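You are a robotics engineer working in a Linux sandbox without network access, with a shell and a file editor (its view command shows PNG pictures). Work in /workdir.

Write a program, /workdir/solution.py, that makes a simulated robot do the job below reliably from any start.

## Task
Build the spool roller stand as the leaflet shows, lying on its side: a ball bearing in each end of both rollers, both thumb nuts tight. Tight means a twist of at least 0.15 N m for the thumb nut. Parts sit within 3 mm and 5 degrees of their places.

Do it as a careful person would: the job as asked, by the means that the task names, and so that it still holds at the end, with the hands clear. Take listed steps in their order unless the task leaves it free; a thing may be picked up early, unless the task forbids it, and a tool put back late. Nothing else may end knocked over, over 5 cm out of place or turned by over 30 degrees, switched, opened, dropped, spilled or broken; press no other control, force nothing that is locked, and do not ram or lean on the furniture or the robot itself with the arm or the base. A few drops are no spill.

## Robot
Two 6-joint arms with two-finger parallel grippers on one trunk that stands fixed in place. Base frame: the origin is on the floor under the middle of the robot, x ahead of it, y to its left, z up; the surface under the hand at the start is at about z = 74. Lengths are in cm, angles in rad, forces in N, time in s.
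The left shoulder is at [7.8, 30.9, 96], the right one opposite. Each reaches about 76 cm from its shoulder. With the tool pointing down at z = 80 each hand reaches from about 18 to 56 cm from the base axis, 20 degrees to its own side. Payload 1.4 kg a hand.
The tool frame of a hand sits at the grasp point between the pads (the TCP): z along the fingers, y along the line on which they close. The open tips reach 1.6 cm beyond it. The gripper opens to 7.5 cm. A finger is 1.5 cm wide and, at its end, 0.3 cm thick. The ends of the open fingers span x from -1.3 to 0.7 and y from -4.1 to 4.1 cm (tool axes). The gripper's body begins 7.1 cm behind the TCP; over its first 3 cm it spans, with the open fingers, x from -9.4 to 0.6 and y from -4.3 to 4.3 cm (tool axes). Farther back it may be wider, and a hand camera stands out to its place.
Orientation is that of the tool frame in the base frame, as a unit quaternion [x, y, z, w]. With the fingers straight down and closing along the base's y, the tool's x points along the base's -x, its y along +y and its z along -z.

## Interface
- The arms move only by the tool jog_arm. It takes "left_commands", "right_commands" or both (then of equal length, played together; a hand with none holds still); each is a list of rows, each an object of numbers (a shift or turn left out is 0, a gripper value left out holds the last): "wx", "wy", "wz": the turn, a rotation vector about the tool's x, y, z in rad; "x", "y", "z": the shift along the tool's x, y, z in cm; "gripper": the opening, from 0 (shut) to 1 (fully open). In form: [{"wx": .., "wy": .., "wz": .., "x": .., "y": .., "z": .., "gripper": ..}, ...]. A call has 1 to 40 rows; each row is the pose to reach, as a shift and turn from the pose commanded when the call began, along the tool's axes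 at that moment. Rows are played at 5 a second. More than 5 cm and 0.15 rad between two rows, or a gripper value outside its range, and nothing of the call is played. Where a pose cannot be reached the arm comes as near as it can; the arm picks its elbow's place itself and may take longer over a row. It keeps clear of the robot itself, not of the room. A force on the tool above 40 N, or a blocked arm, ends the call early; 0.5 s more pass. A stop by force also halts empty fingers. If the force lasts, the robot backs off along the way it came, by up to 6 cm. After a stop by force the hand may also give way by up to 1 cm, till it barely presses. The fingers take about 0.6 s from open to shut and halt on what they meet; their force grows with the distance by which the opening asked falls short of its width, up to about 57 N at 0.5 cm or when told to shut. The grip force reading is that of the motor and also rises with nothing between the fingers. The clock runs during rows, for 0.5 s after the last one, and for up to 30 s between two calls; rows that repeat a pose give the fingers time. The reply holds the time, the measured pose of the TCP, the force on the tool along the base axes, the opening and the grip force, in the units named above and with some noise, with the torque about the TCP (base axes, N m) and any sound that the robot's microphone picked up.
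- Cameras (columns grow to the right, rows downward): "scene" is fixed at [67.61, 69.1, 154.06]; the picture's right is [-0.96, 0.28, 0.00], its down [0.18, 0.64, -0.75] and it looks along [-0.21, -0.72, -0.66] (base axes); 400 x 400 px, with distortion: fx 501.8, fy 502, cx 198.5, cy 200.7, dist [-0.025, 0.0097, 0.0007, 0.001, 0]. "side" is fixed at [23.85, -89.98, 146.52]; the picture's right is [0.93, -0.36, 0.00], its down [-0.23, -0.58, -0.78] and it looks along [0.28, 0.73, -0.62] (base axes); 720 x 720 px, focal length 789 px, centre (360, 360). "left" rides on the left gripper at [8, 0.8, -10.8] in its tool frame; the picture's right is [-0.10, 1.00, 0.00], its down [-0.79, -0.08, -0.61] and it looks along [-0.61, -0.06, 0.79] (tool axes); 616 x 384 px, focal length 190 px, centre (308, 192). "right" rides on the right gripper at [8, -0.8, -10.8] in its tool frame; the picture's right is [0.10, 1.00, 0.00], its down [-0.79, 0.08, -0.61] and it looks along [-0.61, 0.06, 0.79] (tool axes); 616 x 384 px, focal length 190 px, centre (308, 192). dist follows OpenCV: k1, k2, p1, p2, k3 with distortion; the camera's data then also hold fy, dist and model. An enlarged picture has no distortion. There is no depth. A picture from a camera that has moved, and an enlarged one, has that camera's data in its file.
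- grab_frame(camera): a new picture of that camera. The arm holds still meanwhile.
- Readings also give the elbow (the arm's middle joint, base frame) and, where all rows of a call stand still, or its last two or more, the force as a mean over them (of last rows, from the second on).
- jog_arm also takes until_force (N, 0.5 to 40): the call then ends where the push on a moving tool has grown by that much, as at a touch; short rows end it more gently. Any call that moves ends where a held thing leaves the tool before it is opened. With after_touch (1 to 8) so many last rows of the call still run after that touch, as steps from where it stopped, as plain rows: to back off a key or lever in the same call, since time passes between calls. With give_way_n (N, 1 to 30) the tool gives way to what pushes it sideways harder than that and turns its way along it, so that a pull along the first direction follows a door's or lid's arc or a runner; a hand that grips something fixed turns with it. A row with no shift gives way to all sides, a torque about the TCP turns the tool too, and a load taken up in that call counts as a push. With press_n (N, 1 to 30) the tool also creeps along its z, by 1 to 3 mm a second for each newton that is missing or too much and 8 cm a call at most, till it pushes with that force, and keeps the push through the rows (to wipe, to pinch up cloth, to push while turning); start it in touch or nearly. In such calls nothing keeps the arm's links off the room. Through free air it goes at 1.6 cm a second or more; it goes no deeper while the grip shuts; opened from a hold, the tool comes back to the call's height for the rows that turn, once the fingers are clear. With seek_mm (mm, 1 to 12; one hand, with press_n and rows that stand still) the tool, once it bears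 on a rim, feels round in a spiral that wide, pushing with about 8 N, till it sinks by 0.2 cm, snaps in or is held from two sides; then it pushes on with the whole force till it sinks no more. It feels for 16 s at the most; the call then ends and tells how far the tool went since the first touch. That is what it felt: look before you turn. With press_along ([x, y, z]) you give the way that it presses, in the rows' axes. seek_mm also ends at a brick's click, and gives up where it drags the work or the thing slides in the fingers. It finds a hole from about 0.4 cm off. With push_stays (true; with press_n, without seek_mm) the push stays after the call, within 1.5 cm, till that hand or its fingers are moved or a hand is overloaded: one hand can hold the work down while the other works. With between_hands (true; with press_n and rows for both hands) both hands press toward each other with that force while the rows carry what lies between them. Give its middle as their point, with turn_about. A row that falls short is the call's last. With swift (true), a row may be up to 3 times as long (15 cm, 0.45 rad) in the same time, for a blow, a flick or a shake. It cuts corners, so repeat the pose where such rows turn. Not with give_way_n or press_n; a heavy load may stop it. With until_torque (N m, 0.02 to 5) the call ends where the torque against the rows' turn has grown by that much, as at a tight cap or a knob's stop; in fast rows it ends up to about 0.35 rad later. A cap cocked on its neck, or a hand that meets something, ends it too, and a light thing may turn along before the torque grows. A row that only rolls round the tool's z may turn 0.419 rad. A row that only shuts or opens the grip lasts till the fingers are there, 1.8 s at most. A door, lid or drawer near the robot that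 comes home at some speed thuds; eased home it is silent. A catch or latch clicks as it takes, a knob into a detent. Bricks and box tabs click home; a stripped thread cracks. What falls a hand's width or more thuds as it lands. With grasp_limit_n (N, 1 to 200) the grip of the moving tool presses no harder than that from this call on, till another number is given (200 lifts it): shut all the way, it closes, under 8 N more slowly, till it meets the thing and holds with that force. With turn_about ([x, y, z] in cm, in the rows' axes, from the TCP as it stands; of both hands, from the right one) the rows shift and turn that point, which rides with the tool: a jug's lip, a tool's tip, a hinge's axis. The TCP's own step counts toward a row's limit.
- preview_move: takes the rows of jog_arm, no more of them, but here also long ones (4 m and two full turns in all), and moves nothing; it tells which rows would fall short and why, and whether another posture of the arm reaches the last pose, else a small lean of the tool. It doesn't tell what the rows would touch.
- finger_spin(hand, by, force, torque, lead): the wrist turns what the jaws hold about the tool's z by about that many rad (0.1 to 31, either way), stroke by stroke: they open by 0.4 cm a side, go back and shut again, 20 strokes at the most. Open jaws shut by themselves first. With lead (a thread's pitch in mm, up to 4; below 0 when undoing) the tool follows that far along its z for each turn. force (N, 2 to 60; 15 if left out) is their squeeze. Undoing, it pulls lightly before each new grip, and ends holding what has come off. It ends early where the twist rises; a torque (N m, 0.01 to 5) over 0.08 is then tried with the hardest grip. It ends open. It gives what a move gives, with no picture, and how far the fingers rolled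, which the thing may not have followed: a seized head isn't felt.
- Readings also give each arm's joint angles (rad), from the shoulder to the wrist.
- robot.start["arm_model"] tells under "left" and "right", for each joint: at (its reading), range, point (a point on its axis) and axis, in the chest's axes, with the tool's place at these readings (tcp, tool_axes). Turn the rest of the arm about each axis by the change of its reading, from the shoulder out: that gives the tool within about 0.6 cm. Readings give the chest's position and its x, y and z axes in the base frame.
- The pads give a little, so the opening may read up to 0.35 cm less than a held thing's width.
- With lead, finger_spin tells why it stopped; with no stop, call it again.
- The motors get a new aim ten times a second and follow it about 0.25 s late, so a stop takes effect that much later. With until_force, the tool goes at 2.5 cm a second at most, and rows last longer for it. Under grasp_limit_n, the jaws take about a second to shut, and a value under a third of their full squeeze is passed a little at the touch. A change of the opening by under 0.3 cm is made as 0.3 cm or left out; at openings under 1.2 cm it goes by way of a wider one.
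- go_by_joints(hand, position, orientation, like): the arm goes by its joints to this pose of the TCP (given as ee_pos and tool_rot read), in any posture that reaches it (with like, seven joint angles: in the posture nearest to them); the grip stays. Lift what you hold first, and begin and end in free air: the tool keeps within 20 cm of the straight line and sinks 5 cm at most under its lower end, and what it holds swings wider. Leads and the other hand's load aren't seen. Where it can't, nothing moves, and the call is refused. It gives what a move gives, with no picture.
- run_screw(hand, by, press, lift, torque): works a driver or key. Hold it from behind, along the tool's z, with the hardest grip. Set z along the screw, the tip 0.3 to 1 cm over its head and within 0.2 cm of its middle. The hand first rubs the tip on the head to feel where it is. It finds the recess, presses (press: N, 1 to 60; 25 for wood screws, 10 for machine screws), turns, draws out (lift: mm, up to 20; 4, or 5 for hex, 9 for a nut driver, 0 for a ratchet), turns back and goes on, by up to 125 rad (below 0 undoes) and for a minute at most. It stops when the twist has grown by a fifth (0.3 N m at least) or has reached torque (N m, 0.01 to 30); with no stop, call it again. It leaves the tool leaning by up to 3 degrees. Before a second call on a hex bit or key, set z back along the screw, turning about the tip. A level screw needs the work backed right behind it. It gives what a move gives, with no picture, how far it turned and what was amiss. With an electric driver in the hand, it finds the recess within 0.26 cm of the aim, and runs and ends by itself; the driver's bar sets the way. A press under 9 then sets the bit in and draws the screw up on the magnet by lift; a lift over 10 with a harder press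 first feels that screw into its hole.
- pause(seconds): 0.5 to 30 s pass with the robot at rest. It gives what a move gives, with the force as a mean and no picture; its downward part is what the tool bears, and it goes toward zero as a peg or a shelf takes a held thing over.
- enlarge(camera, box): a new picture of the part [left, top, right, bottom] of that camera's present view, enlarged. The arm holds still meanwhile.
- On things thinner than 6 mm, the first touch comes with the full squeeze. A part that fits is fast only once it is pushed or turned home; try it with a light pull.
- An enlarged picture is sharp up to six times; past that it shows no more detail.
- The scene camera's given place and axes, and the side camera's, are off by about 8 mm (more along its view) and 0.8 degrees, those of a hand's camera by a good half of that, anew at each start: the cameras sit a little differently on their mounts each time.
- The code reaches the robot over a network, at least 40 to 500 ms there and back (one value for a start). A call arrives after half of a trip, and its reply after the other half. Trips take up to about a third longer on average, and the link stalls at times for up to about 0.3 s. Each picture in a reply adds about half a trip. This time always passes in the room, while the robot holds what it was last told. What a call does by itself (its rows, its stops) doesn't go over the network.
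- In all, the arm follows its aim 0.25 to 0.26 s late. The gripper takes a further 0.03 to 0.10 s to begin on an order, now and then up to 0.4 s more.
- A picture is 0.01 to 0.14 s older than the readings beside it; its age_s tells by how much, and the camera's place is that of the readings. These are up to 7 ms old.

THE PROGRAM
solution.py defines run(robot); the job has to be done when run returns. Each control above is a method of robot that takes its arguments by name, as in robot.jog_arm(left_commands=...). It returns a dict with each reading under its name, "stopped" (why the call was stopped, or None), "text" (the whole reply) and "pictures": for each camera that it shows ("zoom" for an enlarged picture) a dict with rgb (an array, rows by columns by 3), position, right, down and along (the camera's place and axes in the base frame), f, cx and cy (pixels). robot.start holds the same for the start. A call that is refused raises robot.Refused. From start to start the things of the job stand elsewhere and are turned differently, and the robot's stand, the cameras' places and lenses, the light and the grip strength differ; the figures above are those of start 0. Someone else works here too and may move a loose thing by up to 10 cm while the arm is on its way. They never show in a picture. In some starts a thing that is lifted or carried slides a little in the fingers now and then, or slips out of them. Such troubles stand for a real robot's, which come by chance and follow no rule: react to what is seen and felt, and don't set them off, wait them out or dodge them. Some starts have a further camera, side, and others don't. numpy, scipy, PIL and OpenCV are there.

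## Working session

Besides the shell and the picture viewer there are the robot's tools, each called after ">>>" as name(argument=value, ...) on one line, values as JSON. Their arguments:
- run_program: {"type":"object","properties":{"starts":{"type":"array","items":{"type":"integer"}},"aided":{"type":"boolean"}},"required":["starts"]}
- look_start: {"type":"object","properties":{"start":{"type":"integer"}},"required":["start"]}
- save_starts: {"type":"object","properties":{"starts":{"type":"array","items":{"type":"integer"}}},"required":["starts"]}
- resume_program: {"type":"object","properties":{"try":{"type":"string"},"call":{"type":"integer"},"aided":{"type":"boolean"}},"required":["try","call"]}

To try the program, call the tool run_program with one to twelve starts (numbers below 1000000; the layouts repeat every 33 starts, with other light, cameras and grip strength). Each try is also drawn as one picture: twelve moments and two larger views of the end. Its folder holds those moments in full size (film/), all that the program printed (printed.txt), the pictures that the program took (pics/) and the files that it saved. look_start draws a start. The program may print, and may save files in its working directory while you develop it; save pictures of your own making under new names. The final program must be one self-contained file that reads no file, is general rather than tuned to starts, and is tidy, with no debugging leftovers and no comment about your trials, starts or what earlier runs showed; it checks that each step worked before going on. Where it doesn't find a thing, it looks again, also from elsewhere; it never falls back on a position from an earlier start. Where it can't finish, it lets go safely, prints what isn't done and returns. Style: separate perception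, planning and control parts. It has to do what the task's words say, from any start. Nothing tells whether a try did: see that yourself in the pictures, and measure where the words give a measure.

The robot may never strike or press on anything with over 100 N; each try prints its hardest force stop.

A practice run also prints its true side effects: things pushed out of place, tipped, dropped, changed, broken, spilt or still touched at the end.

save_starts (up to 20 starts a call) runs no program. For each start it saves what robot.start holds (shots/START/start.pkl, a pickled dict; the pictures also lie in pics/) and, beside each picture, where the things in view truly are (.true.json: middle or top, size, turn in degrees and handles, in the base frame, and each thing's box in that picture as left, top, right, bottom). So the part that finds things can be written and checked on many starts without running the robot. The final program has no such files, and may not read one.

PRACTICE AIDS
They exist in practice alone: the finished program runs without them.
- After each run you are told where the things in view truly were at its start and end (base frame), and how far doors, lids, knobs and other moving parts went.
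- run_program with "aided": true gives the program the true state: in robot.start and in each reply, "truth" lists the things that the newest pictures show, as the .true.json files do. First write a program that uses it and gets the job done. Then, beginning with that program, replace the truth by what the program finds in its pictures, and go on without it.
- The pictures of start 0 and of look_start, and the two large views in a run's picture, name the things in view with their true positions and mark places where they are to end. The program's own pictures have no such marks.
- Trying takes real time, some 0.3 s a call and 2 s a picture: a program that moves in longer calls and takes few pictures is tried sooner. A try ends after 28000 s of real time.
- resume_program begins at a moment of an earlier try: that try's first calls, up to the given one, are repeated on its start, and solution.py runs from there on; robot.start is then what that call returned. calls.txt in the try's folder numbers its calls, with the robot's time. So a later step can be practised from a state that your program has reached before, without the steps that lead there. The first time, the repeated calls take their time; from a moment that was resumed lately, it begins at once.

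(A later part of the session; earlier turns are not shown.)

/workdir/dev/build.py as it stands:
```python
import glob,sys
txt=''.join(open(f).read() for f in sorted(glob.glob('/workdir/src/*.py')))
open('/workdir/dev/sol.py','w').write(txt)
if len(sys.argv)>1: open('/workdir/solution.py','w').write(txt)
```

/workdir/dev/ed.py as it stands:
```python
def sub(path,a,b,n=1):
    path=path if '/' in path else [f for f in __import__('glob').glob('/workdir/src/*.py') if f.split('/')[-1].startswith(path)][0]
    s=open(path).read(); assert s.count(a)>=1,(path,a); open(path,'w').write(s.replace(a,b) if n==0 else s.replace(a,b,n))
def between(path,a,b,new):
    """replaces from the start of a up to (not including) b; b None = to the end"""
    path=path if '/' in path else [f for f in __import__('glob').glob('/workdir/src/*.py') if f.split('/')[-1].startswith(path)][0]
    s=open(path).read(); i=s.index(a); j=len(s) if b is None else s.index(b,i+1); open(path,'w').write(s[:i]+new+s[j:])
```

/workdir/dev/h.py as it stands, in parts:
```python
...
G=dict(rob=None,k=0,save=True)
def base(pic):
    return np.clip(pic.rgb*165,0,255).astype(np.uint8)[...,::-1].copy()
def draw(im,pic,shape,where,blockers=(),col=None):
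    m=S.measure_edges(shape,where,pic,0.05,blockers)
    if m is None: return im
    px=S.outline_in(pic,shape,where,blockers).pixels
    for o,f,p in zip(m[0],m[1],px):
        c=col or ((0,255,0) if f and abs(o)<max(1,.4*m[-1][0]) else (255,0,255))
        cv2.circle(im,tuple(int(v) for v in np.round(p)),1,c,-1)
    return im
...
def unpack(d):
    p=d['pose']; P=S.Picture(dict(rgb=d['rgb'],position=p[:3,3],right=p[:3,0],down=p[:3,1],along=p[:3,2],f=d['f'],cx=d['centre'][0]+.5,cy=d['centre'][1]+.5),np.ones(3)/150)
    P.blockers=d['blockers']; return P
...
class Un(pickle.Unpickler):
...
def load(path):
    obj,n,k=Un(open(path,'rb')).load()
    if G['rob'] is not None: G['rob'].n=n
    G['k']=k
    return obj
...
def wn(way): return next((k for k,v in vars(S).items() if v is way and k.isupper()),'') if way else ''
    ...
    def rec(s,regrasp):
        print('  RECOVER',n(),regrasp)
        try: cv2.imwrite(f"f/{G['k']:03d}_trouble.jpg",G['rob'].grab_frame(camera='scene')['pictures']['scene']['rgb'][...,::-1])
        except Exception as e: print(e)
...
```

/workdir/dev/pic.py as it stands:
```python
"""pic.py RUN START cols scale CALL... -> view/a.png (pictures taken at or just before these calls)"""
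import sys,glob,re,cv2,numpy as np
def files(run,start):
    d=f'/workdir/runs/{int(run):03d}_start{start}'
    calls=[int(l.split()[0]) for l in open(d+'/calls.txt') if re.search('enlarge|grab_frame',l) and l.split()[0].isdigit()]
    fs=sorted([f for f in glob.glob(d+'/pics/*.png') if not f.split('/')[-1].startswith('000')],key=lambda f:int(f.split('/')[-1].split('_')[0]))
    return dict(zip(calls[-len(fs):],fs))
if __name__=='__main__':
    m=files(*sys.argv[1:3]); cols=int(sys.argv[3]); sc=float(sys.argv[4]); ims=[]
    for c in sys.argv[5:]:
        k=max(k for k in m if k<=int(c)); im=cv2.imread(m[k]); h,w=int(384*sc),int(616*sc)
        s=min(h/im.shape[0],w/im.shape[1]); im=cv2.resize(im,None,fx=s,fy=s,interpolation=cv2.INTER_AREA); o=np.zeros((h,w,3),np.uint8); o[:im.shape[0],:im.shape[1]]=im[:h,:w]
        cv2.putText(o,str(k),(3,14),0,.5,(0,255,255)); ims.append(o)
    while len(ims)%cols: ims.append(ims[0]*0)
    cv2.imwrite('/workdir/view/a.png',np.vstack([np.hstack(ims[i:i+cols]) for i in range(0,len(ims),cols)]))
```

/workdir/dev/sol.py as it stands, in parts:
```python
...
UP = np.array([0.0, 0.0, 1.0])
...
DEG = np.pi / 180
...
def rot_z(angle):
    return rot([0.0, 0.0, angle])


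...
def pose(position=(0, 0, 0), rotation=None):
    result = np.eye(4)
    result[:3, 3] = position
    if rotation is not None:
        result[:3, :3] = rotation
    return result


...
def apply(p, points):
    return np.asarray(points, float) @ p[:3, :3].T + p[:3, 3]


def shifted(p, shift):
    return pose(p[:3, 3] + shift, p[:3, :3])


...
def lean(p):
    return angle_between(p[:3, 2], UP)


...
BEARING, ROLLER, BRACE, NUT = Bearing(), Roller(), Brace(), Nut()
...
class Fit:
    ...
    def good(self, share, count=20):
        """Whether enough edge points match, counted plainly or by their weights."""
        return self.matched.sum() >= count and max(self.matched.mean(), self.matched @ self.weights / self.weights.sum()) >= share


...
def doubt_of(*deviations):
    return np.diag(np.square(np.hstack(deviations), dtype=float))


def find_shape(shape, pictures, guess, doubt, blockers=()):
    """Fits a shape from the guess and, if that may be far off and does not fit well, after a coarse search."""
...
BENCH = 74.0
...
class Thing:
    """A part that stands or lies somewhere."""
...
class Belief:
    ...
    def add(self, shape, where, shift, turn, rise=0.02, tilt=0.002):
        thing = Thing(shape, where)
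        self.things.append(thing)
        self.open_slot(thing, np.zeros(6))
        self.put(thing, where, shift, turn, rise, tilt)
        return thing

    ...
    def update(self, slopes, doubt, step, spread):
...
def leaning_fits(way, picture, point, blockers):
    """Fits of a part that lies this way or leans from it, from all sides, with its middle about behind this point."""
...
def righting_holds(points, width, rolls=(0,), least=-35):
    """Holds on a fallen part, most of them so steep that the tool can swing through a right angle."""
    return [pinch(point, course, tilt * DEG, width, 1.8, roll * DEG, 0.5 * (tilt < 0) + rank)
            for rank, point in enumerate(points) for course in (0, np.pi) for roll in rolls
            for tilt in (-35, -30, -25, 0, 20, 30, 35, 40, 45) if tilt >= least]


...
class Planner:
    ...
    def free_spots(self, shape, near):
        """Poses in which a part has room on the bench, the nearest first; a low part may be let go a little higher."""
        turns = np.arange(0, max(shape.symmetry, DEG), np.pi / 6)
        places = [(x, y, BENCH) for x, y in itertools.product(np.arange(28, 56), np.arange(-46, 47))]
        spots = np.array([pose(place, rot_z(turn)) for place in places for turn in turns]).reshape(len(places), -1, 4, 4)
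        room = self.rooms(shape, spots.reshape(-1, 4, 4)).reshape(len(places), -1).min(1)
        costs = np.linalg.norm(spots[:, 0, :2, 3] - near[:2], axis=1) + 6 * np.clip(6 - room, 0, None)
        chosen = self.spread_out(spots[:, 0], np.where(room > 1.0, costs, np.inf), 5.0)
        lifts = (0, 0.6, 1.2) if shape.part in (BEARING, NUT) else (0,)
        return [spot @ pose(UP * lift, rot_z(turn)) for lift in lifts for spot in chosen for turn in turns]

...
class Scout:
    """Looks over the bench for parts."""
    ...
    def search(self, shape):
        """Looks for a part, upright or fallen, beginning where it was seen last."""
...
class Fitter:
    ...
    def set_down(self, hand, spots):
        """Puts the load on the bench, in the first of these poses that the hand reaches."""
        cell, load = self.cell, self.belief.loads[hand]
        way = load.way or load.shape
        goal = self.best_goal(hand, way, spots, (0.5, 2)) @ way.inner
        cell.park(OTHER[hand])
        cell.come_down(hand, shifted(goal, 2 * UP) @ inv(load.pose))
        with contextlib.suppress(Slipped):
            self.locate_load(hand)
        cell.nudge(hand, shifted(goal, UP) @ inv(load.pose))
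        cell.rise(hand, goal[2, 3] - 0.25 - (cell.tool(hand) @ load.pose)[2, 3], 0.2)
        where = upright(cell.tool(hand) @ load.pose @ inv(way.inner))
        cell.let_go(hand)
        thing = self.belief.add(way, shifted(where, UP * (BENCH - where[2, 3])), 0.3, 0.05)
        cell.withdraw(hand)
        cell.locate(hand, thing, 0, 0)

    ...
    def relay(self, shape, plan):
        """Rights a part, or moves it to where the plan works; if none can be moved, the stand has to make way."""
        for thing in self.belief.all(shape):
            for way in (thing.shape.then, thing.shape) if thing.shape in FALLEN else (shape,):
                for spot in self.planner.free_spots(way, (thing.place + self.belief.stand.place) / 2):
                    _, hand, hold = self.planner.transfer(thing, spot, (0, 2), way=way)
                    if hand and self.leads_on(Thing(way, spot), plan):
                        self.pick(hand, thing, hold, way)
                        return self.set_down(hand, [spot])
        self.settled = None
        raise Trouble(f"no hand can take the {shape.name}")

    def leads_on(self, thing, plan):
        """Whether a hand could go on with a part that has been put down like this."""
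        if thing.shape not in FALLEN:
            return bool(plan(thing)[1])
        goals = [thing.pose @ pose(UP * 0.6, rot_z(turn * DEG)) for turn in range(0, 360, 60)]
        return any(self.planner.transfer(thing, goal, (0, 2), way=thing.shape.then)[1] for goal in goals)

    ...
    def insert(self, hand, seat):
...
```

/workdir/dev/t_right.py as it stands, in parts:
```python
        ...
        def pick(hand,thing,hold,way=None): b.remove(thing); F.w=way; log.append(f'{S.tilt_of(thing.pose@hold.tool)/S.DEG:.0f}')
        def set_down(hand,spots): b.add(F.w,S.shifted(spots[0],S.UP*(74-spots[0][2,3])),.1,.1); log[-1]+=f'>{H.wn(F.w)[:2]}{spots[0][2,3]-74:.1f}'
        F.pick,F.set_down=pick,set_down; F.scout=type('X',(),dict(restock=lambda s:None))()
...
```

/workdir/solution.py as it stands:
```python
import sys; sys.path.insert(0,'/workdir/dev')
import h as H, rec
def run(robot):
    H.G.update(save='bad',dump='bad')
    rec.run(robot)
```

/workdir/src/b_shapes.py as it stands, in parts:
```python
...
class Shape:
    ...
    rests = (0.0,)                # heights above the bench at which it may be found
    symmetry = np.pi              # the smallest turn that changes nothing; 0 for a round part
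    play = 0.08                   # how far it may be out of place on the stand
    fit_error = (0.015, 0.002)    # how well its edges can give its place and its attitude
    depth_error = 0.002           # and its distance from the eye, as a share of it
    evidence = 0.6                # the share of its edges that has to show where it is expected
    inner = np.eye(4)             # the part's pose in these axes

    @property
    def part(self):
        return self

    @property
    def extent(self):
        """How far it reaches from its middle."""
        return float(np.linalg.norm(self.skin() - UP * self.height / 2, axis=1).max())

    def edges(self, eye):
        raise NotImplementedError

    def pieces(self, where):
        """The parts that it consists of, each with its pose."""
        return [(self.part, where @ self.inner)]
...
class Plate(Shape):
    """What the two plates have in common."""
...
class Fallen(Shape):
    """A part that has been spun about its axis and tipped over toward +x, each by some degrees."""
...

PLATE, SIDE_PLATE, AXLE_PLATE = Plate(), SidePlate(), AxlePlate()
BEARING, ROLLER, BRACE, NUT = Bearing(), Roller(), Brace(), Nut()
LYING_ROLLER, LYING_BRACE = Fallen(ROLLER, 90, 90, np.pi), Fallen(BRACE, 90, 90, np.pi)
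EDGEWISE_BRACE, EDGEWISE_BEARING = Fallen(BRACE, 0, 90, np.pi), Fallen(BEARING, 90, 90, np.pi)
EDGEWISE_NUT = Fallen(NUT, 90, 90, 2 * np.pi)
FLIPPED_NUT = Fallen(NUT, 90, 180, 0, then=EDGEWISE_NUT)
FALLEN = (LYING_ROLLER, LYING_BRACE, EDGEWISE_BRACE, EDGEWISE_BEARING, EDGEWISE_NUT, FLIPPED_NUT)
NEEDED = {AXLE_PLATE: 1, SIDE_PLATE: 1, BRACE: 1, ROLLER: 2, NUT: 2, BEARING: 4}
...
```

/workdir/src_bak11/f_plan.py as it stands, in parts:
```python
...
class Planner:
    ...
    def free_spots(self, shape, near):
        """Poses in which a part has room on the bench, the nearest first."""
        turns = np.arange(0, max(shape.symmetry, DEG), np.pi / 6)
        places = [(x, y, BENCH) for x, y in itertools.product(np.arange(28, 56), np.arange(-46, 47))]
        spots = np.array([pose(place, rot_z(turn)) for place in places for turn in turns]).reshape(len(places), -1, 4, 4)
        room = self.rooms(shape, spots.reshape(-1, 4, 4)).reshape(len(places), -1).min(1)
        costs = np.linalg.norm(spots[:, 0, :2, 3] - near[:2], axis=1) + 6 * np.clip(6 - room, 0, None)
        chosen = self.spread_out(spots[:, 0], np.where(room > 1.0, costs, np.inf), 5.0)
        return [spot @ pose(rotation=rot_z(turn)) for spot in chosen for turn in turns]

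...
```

```bash
cd /workdir && cat > /tmp/e3.py <<'EOF'
import sys; sys.path.insert(0,'/workdir/dev')
from ed import sub, between
sub('b_s','''    @property
    def extent(self):''','''    @property
    def settled(self):
        """How it comes to rest when it is let go like this."""
        return self

    @property
    def extent(self):''')
sub('b_s','''PLATE, SIDE_PLATE, AXLE_PLATE = Plate()''','''class Tipping(Fallen):
    """A low part, which the hand cannot swing through a right angle on the bench: it falls the rest of the way."""

    def __init__(self, tip, into):
        super().__init__(into.part, 90, tip, 2 * np.pi, into)

    @property
    def settled(self):
        return self.then


PLATE, SIDE_PLATE, AXLE_PLATE = Plate()''')
between('b_s','EDGEWISE_BRACE, EDGEWISE_BEARING =','FALLEN = (','''EDGEWISE_BRACE = Fallen(BRACE, 0, 90, np.pi)
EDGEWISE_BEARING = Fallen(BEARING, 90, 90, np.pi, then=Tipping(30, BEARING))
EDGEWISE_NUT = Fallen(NUT, 90, 90, 2 * np.pi, then=Tipping(25, NUT))
FLIPPED_NUT = Fallen(NUT, 90, 180, 0, then=Tipping(100, EDGEWISE_NUT))
''')
sub('f_','''; a low part may be let go a little higher."""''','''."""''')
sub('f_','''        lifts = (0, 0.6, 1.2) if shape.part in (BEARING, NUT) else (0,)
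        return [spot @ pose(UP * lift, rot_z(turn)) for lift in lifts for spot in chosen for turn in turns]''','''        return [spot @ pose(rotation=rot_z(turn)) for spot in chosen for turn in turns]''')
sub('j_','if hand and self.leads_on(Thing(way, spot), plan):','if hand and self.leads_on(Thing(way.settled, spot), plan):')
sub('j_','goals = [thing.pose @ pose(UP * 0.6, rot_z(turn * DEG)) for','goals = [thing.pose @ pose(rotation=rot_z(turn * DEG)) for')
sub('j_','''        thing = self.belief.add(way, shifted(where, UP * (BENCH - where[2, 3])), 0.3, 0.05)
''','''        doubt = (0.3, 0.05) if way.settled is way else (0.8, 0.15)
        thing = self.belief.add(way.settled, shifted(where, UP * (BENCH - where[2, 3])), *doubt)
''')
sub('f_','for tilt in (-35, -30, -25, 0, 20, 30, 35, 40, 45) if','for tilt in (-35, -30, -25, 0, 20, 25, 30, 35, 40, 45) if')
sub('/workdir/dev/t_right.py',"b.add(F.w,S.shifted","b.add(F.w.settled,S.shifted")
sub('/workdir/dev/t_right.py',"H.wn(F.w)[:2]}{spots[0][2,3]-74:.1f}","H.wn(F.w.settled)[:2]}")
EOF
python3 /tmp/e3.py && python3 dev/build.py && cd dev && (timeout 500 python3 t_right.py EDGEWISE_BEARING EDGEWISE_NUT > /tmp/r1.txt 2>&1 & timeout 500 python3 t_right.py FLIPPED_NUT > /tmp/r2.txt 2>&1; wait); cat /tmp/r1.txt /tmp/r2.txt
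```

```text
EDGEWISE_BEARING 58s 40>BE 20 | 45>BE 20 | 40>BE 20 | -0>ED 45>BE 20 | 30>BE 20 | 35>BE 20 | 25>BE 20 | 20>ED 30>BE 25 | 40>BE 20 | 25>BE 15 | 40>BE 20 | 40>BE 20
EDGEWISE_NUT 83s -35>NU -0 | -30>NU -0 | -35>NU 20 | -25>NU 10 | -0>ED -35>NU 20 | 25>NU 10 | 45>NU 10 | 45>NU 20 | 20>ED -35>NU 20 | 20>ED -25>NU 10 | -35>NU -0 | -0>ED -30>NU 10
FLIPPED_NUT 134s -35>ED 40>NU -0 | -35>ED 45>NU 10 | 45>ED -30>NU -0 | 40>ED 30>NU -0 | -35>ED -25>NU 20 | -35>ED -30>NU 10 | 40>ED -30>NU 10 | 40>ED 25>NU 20 | -35>ED 35>NU 20 | 40>ED -35>NU 10 | 40>ED -25>NU 20 | -35>ED -35>NU -0
```

>>> resume_program(try="036_start26", call=267, aided=true)

```text
start 26: the program ran to its end; ended at 1243 s after 178 calls; force stops 0; side effects: none; picture: runs/038_start26/film.png
truly, at the start (base frame, cm): axle plate middle [42.9, -14.8, 79.0], turned 97.0 degrees; ball bearing middle [34.5, 24.7, 75.9], turned -94.0 degrees; flanged roller middle [55.7, 2.5, 77.7], turned 71.0 degrees; ball bearing middle [33.7, 14.3, 75.9], turned -94.0 degrees; ball bearing middle [34.1, 19.5, 75.9], turned -94.0 degrees; flanged roller middle [55.8, 16.3, 77.7], turned -129.0 degrees; ball bearing middle [33.3, 9.2, 75.9], turned -94.0 degrees; cross brace middle [47.7, -47.3, 79.0], turned -122.0 degrees; side plate middle [56.4, -24.0, 75.6], turned -58.0 degrees; thumb nut middle [41.7, 7.4, 74.7], turned -65.0 degrees; thumb nut middle [34.5, -23.6, 74.7], turned 94.0 degrees; peg board middle [33.9, 16.9, 75.1], turned -94.0 degrees; plate rest middle [56.4, -24.0, 74.6], turned -58.0 degrees; brace holder middle [47.7, -47.3, 74.6], turned -122.0 degrees
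truly, at the end (base frame, cm): axle plate middle [37.8, -6.1, 79.0], turned 83.0 degrees; ball bearing middle [35.2, 22.8, 75.9], turned -91.0 degrees; flanged roller middle [55.7, 2.5, 77.7], turned 71.0 degrees; ball bearing middle [48.3, -6.1, 74.3], turned -74.0 degrees; ball bearing middle [39.3, 17.9, 74.3], turned -111.0 degrees; flanged roller middle [55.4, 15.8, 77.7], turned 50.0 degrees; ball bearing middle [36.7, 3.4, 74.3], turned -74.0 degrees; cross brace middle [47.7, -47.3, 79.0], turned -122.0 degrees; side plate middle [56.4, -24.0, 75.6], turned -58.0 degrees; thumb nut middle [41.7, 7.4, 74.7], turned -65.0 degrees; thumb nut middle [43.3, -22.8, 74.7], turned -179.0 degrees; brace holder middle [47.7, -47.3, 74.6], turned -122.0 degrees; peg board middle [34.9, 15.0, 75.1], turned -92.0 degrees; plate rest middle [56.4, -24.0, 74.6], turned -58.0 degrees
oad send send follow arrive travel
  RESULT not taken bearing the bearing has left the fingers
DONE
```

```bash
cd /workdir; W=190 dev/lg 38 26 | grep -v NEW | head -90
```

```text
[(1.2000000000000455, '/workdir/runs/036_start26/ck_04b.pkl'), (1.8000000000000682, '/workdir/runs/036_start25/ck_07b.pkl')]
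STEP 1 thumb nut
  search [267] thumb nut [36.13 -11.24 86.31]
   truth: [([41.7, 7.4, 74.7], 0), ([35.5, -18.1, 74.7], 180)]
  ODD 202 thumb nut [33.81 -17.54 75.1] ('NUT', array([34.35, -18.1 , 74.46]), 3) 26s
   truth: [([41.7, 7.4, 74.7], 0), ([35.5, -18.1, 74.7], 180)]
  found thumb nut [34.3 -18.05 74.]
  pick NUT-> [283] thumb nut right at [34.3 -18.05 74.] tilt -0 course -21 cost 0.0
  forget [288] thumb nut [34.35 -18.05 74.]
  TROUBLE [288] Missing the thumb nut is not where it was < locate reach_for pick fetch
  RECOVER [288] False
  stand at [295] [36.73 -6.12 74.] 82
  search [295] thumb nut [34.35 -18.05 74.]
   truth: [([41.7, 7.4, 74.7], 0), ([43.7, -21.7, 74.7], 180)]
  ODD 208 thumb nut [41.53 -21.46 75.1] ('NUT', array([42.46, -21.86, 74.45]), 2) 24s
   truth: [([41.7, 7.4, 74.7], 0), ([43.7, -21.7, 74.7], 180)]
  found thumb nut [42.45 -21.84 74.]
  pick NUT-> [311] thumb nut right at [42.45 -21.84 74.] tilt 0 course 5 cost 0.0
   pick miss [-0.56 0.88 -1.88 0.07 -0.27 0.11] F[-0.5, 0.0, 1.7] w4.41
   in hand [-0.12 -0.43 -2.31 0.39 0.02 0.11] F[1.0, -0.1, -1.6] w2.61
  RESULT taken thumb nut [] 0.6973307735043236
  set down [(array([42., -23.]), 0)]
  RESULT down []
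STEP 1 bearing
  search [330] bearing [36.37 -3.15 86.8]
   truth: [([34.6, 24.9, 75.9], 0), ([33.8, 14.5, 75.9], 0), ([37.7, 18.7, 74.8], 153), ([34.5, 5.6, 74.7], 23)]
  ODD 226 bearing [36.12 -9.75 75.1] None 4s
   truth: [([34.6, 24.9, 75.9], 0), ([33.8, 14.5, 75.9], 0), ([37.7, 18.7, 74.8], 153), ([34.5, 5.6, 74.7], 23)]
  ODD 227 bearing [33.84 5.63 75.1] ('BEARING', array([33.77, 5.77, 75.04]), 23) 8s
   truth: [([34.6, 24.9, 75.9], 0), ([33.8, 14.5, 75.9], 0), ([37.7, 18.7, 74.8], 153), ([34.5, 5.6, 74.7], 23)]
  pick BEARING-> [358] bearing left at [33.85 5.96 74.72] tilt 18 course -72 cost 1.9
   pick miss [-0.45 -0.06 -0.61 -0.49 -0.13 -0.13] F[-0.1, -0.4, 1.5] w3.81
   [367] jog_arm STOPPED: stopped in row 7 (left hand): the held thing left the tool; the commanded pose is now the measured one
  TROUBLE [367] Trouble the bearing has left the fingers < check_load send send follow slide rise pick
  RECOVER [367] False
  stand at [375] [36.66 -6.1 74.01] 82
  search [375] bearing [34.09 5.8 77.08]
   truth: [([34.6, 24.9, 75.9], 0), ([33.8, 14.5, 75.9], 0), ([37.7, 18.7, 74.8], 153), ([34.8, 5.4, 74.3], 0)]
  found bearing [34.09 5.6 74.]
  pick BEARING-> [379] bearing right at [34.09 5.6 74.] tilt 20 course 43 cost 0.2
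   pick miss [-2.94 0.96 -5.15 -0.16 -0.65 0.27] F[-0.4, -1.8, 11.7] w3.81
  TROUBLE [389] Trouble the fingers missed the bearing < pick fetch <lambda> attempt run
  RECOVER [389] False
  stand at [397] [36.71 -6.11 74.01] 82
  pick BEARING-> [397] bearing left at [34.06 5.53 74.] tilt 25 course -47 cost 0.5
   pick miss [-6.08 2.92 -2.66 -0.86 -0.83 -0.19] F[-3.0, 1.7, 19.1] w3.78
  TROUBLE [406] Trouble the fingers missed the bearing < pick fetch <lambda> attempt run
  RECOVER [406] True
  stand at [414] [36.72 -6.1 74.01] 82
  pick BEARING-> [414] bearing left at [34.15 5.44 74.] tilt 20 course 13 cost 0.2
  forget [420] bearing [33.24 14.76 75.59]
  TROUBLE [420] Missing a part is not where it was < come_down reach_for pick fetch
  RESULT not taken bearing a part is not where it was
STEP 1 bearing
  search [423] bearing [33.24 14.76 75.59]
   truth: [([35.2, 22.8, 75.9], 0), ([34.9, 12.4, 75.9], 0), ([39.3, 17.9, 74.3], 180), ([36.7, 3.4, 74.3], 0)]
  found bearing [34.26 12.66 75.6]
  pick BEARING-> [426] bearing right at [34.26 12.66 75.6] tilt 20 course 51 cost 0.2
   pick miss [-0.05 0.54 -0.34 -0.14 -0.17 0.] F[0.9, -1.2, 1.1] w3.81
   in hand [0. 0.78 1.76 -0.01 -0.18 -0.05] F[0.3, -0.2, -2.0] w2.07
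  RESULT taken bearing [] 0.2665827526862304
  set down [(array([44., 16.]), 0)]
   [441] jog_arm: heard: thud
   [441] jog_arm STOPPED: stopped in row 9 (right hand): the held thing left the tool; the commanded pose is now the measured one
  TROUBLE [441] Trouble the bearing has left the fingers < check_load send send follow arrive travel
  RESULT not taken bearing the bearing has left the fingers
DONE
```

```bash
cd /workdir && W=150 dev/lg 38 26 0 99 f | grep -v NEW | awk '/ODD 227/,/RECOVER/' | head -30; grep -h "pick miss" runs/037_start*/log.txt runs/035_start*/log.txt | python3 -c "
import sys,re,numpy as np
a=np.array([[float(x) for x in re.search(r'\[(.*?)\]',l)[1].split()] for l in sys.stdin]); print(len(a)); print(np.percentile(a[:,:3],[0,1,5,50,95,99,100],axis=0).round(1))"
cat > /tmp/odd.py <<'EOF'
import sys; sys.path.insert(0,'/workdir/dev')
import h as H, sol as S, numpy as np, cv2
H.G.update(verbose=False,save=False,rob=None); S.find_shape=H._find
def loadodd(p):
    shape,shots,point,tr=H.Un(open(p,'rb')).load()
    return shape,[(H.unpack(d),b) for d,b in shots],point,tr
if __name__=='__main__':
  rows=[]
  for p in sys.argv[1:]:
    shape,shots,point,tr=loadodd(p)
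    rows.append(np.hstack([cv2.resize(H.base(P)[:,116:500],None,fx=.9,fy=.9) for P,_ in shots]))
  cv2.imwrite('/workdir/view/a.png',np.vstack(rows))
EOF
python3 /tmp/odd.py runs/038_start26/f/odd202.pkl runs/038_start26/f/odd226.pkl runs/038_start26/f/odd227.pkl
```

```text
  ODD 227 bearing [33.84 5.63 75.1] ('BEARING', array([33.77, 5.77, 75.04]), 23) 8s
   truth: [([34.6, 24.9, 75.9], 0), ([33.8, 14.5, 75.9], 0), ([37.7, 18.7, 74.8], 153), ([34.5, 5.6, 74.7], 23)]
   fit 228 [358] bearing 80/ 80 at [33.91 6.02 74.77] d [-0.1 -0.14 0.] [-0.38 0.15 0.01] sd [0.42 0.45 0.45]
  pick BEARING-> [358] bearing left at [33.85 5.96 74.72] tilt 18 course -72 cost 1.9
   fit 229 [360] thumb nut 86/ 86 at [41.21 7.35 73.98] d [-0.16 0.1 -0.01] [-0.01 -0.23 -0.06] sd [0.29 0.23 0.29]
   fit 230 [360] bearing 80/ 80 at [33.85 5.93 74.38] d [-0.04 0.19 -0.29] [0.04 -0.09 -0.01] sd [0.21 0.3 0.29]
   fit 231 [362] bearing 79/ 80 at [33.84 5.94 74.54] d [-0.04 0.06 0.01] [-0.21 -0.1 0.] sd [0.29 0.33 0.24]
   fit 232 [365] bearing 74/ 80 at [33.88 5.94 74.49] d [-0.06 0.03 -0.04] [-0.14 -0.17 0.03] sd [0.18 0.23 0.16]
   pick miss [-0.45 -0.06 -0.61 -0.49 -0.13 -0.13] F[-0.1, -0.4, 1.5] w3.81
   [367] jog_arm STOPPED: stopped in row 7 (left hand): the held thing left the tool; the commanded pose is now the measured one
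  TROUBLE [367] Trouble the bearing has left the fingers < check_load send send follow slide rise pick
  RECOVER [367] False
306
[[-3.  -1.8 -6. ]
 [-2.7 -1.6 -3.9]
 [-1.8 -1.2 -2.2]
 [-0.3 -0.   0. ]
 [ 1.   1.1  1.1]
 [ 1.4  1.4  1.5]
 [ 2.3  3.9  1.9]]
```

View /workdir/view/a.png

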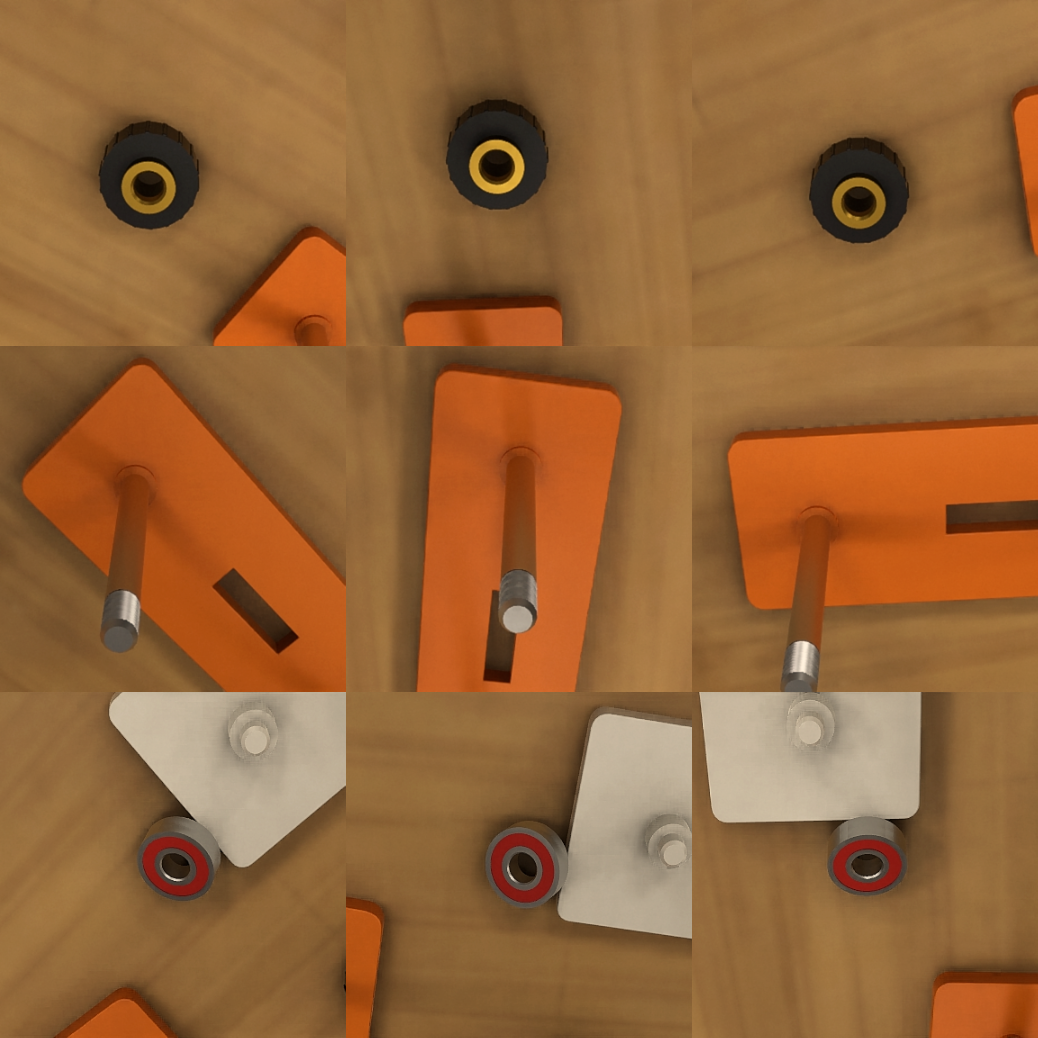

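```bash
cd /workdir && cp /tmp/odd.py dev/odd.py && cat > dev/t_odd.py <<'EOF'
import h as H, sol as S, numpy as np, sys, time, cv2
from odd import loadodd
for p in sys.argv[1:]:
    shape,shots,point,tr=loadodd(p); t0=time.time(); rows=[]
    for way in [shape]+[w for w in S.FALLEN if w.part is shape]:
        res=[]
        for pic,bl in shots:
            for fit in S.leaning_fits(way,pic,point,bl):
                if fit.good(way.evidence-.1):
                    views=[S.find_shape(way,[P],fit.pose,S.doubt_of([.25]*3,[.002]*3),b) for P,b in shots]
                    res.append((round(sum(v.matched.sum()-.5*len(v.matched) for v in views)*(1-.1*S.lean(fit.pose)),1),[f'{v.matched.sum()}/{len(v.matched)}' for v in views],S.apply(fit.pose,S.UP*way.height/2),round(S.lean(fit.pose)/S.DEG),views))
        res.sort(key=lambda r:-r[0])
        for r in res[:2]: print(H.wn(way),*r[:4])
        if res: rows.append(np.hstack([H.draw(H.base(P),P,way,v.pose,b)[:,116:500] for (P,b),v in zip(shots,res[0][4])]))
    print(time.time()-t0)
    if rows: cv2.imwrite('/workdir/view/a.png',np.vstack(rows))
EOF
cd dev && python3 t_odd.py ../runs/038_start26/f/odd202.pkl
```

```text
NUT 93.5 ['78/86', '74/86', '71/86'] [ 34.35 -18.1   74.46] 3
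NUT 87.8 ['73/86', '72/86', '72/86'] [ 34.33 -18.    74.45] 1
FLIPPED_NUT 68.6 ['76/102', '71/102', '75/102'] [ 34.31 -18.1   74.93] 3
FLIPPED_NUT 68.6 ['76/102', '72/102', '74/102'] [ 34.4  -18.13  75.  ] 3
19.234845638275146
```

View /workdir/view/a.png

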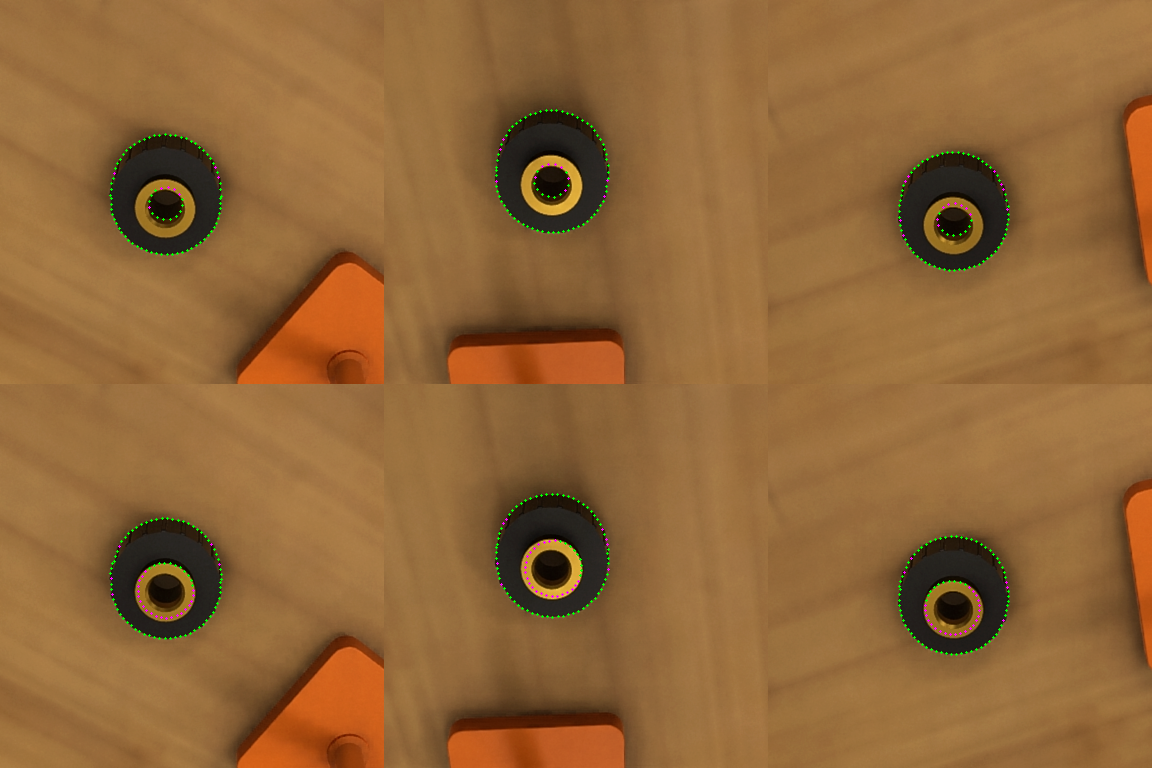

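```bash
cd /workdir && ls runs/038_start26/pics | head -5; ls runs/038_start26/pics/*.png | wc -l; sed -n '1,3p' runs/038_start26/calls.txt; python3 dev/pic.py 38 26 2 0.8 362 365 384 387 402 405
```

```text
312_zoom.json
312_zoom.png
314_right.json
314_right.png
316_right.json
84
1 5.9 s jog_arm
2 11.7 s jog_arm
3 12.0 s enlarge
```

View /workdir/view/a.png

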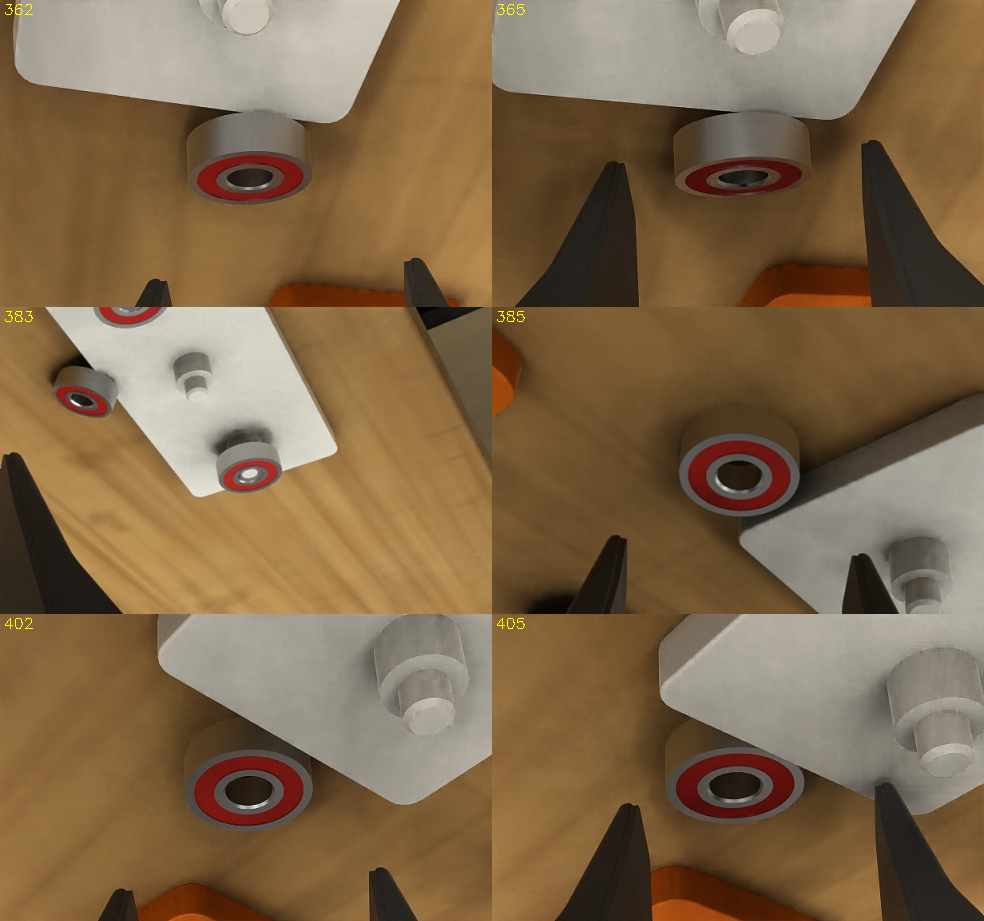

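```bash
cd /workdir && grep -H "pick miss" runs/03[0-7]_start*/log.txt | python3 -c "
import sys,re,numpy as np
L=list(sys.stdin)
a=np.array([[float(x) for x in re.search(r'miss \[(.*?)\]',l)[1].split()]+[float(x) for x in re.search(r'F\[(.*?)\]',l)[1].split(',')] for l in L]); print(len(a)); print(np.percentile(a[:,[0,1,2,6,7,8]],[0,1,5,50,95,99,100],axis=0).round(1))
for l,r in zip(L,a):
    if r[8]>6 or abs(r[:3]).max()>3.8: print(re.sub(' +',' ',l.strip())[5:])"
```

```text
612
[[-4.8 -2.5 -6.  -4.9 -2.  -0.4]
 [-2.7 -1.6 -3.8 -3.5 -1.6  0.1]
 [-1.7 -1.1 -2.2 -1.5 -1.1  0.6]
 [-0.2  0.   0.  -0.2  0.   1.4]
 [ 1.1  1.1  1.   0.8  1.   2.3]
 [ 1.5  1.5  1.5  1.3  1.6  2.6]
 [ 2.3  3.9  1.9  2.1  4.1  2.8]]
030_start19/log.txt: pick miss [-4.78 1.66 -1.97 0.14 -0.64 0.08] F[-0.2, 0.7, 1.5] w3.44
030_start20/log.txt: pick miss [-4.69 0.11 -1.51 0.13 -0.61 -0.43] F[-0.7, 0.2, 1.3] w5.95
035_start132/log.txt: pick miss [-2.69 3.94 0.73 0.77 0.4 -0.27] F[-1.3, -0.3, 2.1] w3.37
035_start150/log.txt: pick miss [-1.46 0.1 -6.01 0.32 -0.21 0.17] F[0.0, -0.5, 1.4] w3.38
036_start25/log.txt: pick miss [-1.3 0.93 -3.99 -0.64 -0.03 0.03] F[-0.3, -0.1, 1.5] w6.81
036_start26/log.txt: pick miss [-1.47 1.41 -5.4 -0.23 -0.12 0.25] F[-0.7, 0.4, 1.3] w6.84
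037_start214/log.txt: pick miss [-2.14 -0.97 -4.36 0.37 -0.32 0.34] F[2.1, 0.9, 1.7] w5.58
037_start223/log.txt: pick miss [-1.63 1.16 -3.96 -0.49 0.09 0.31] F[-0.8, 0.3, 1.1] w6.8
037_start228/log.txt: pick miss [ 0.17 -1.18 -3.92 0.09 -0.28 0.44] F[0.1, 0.2, 1.1] w3.78
```

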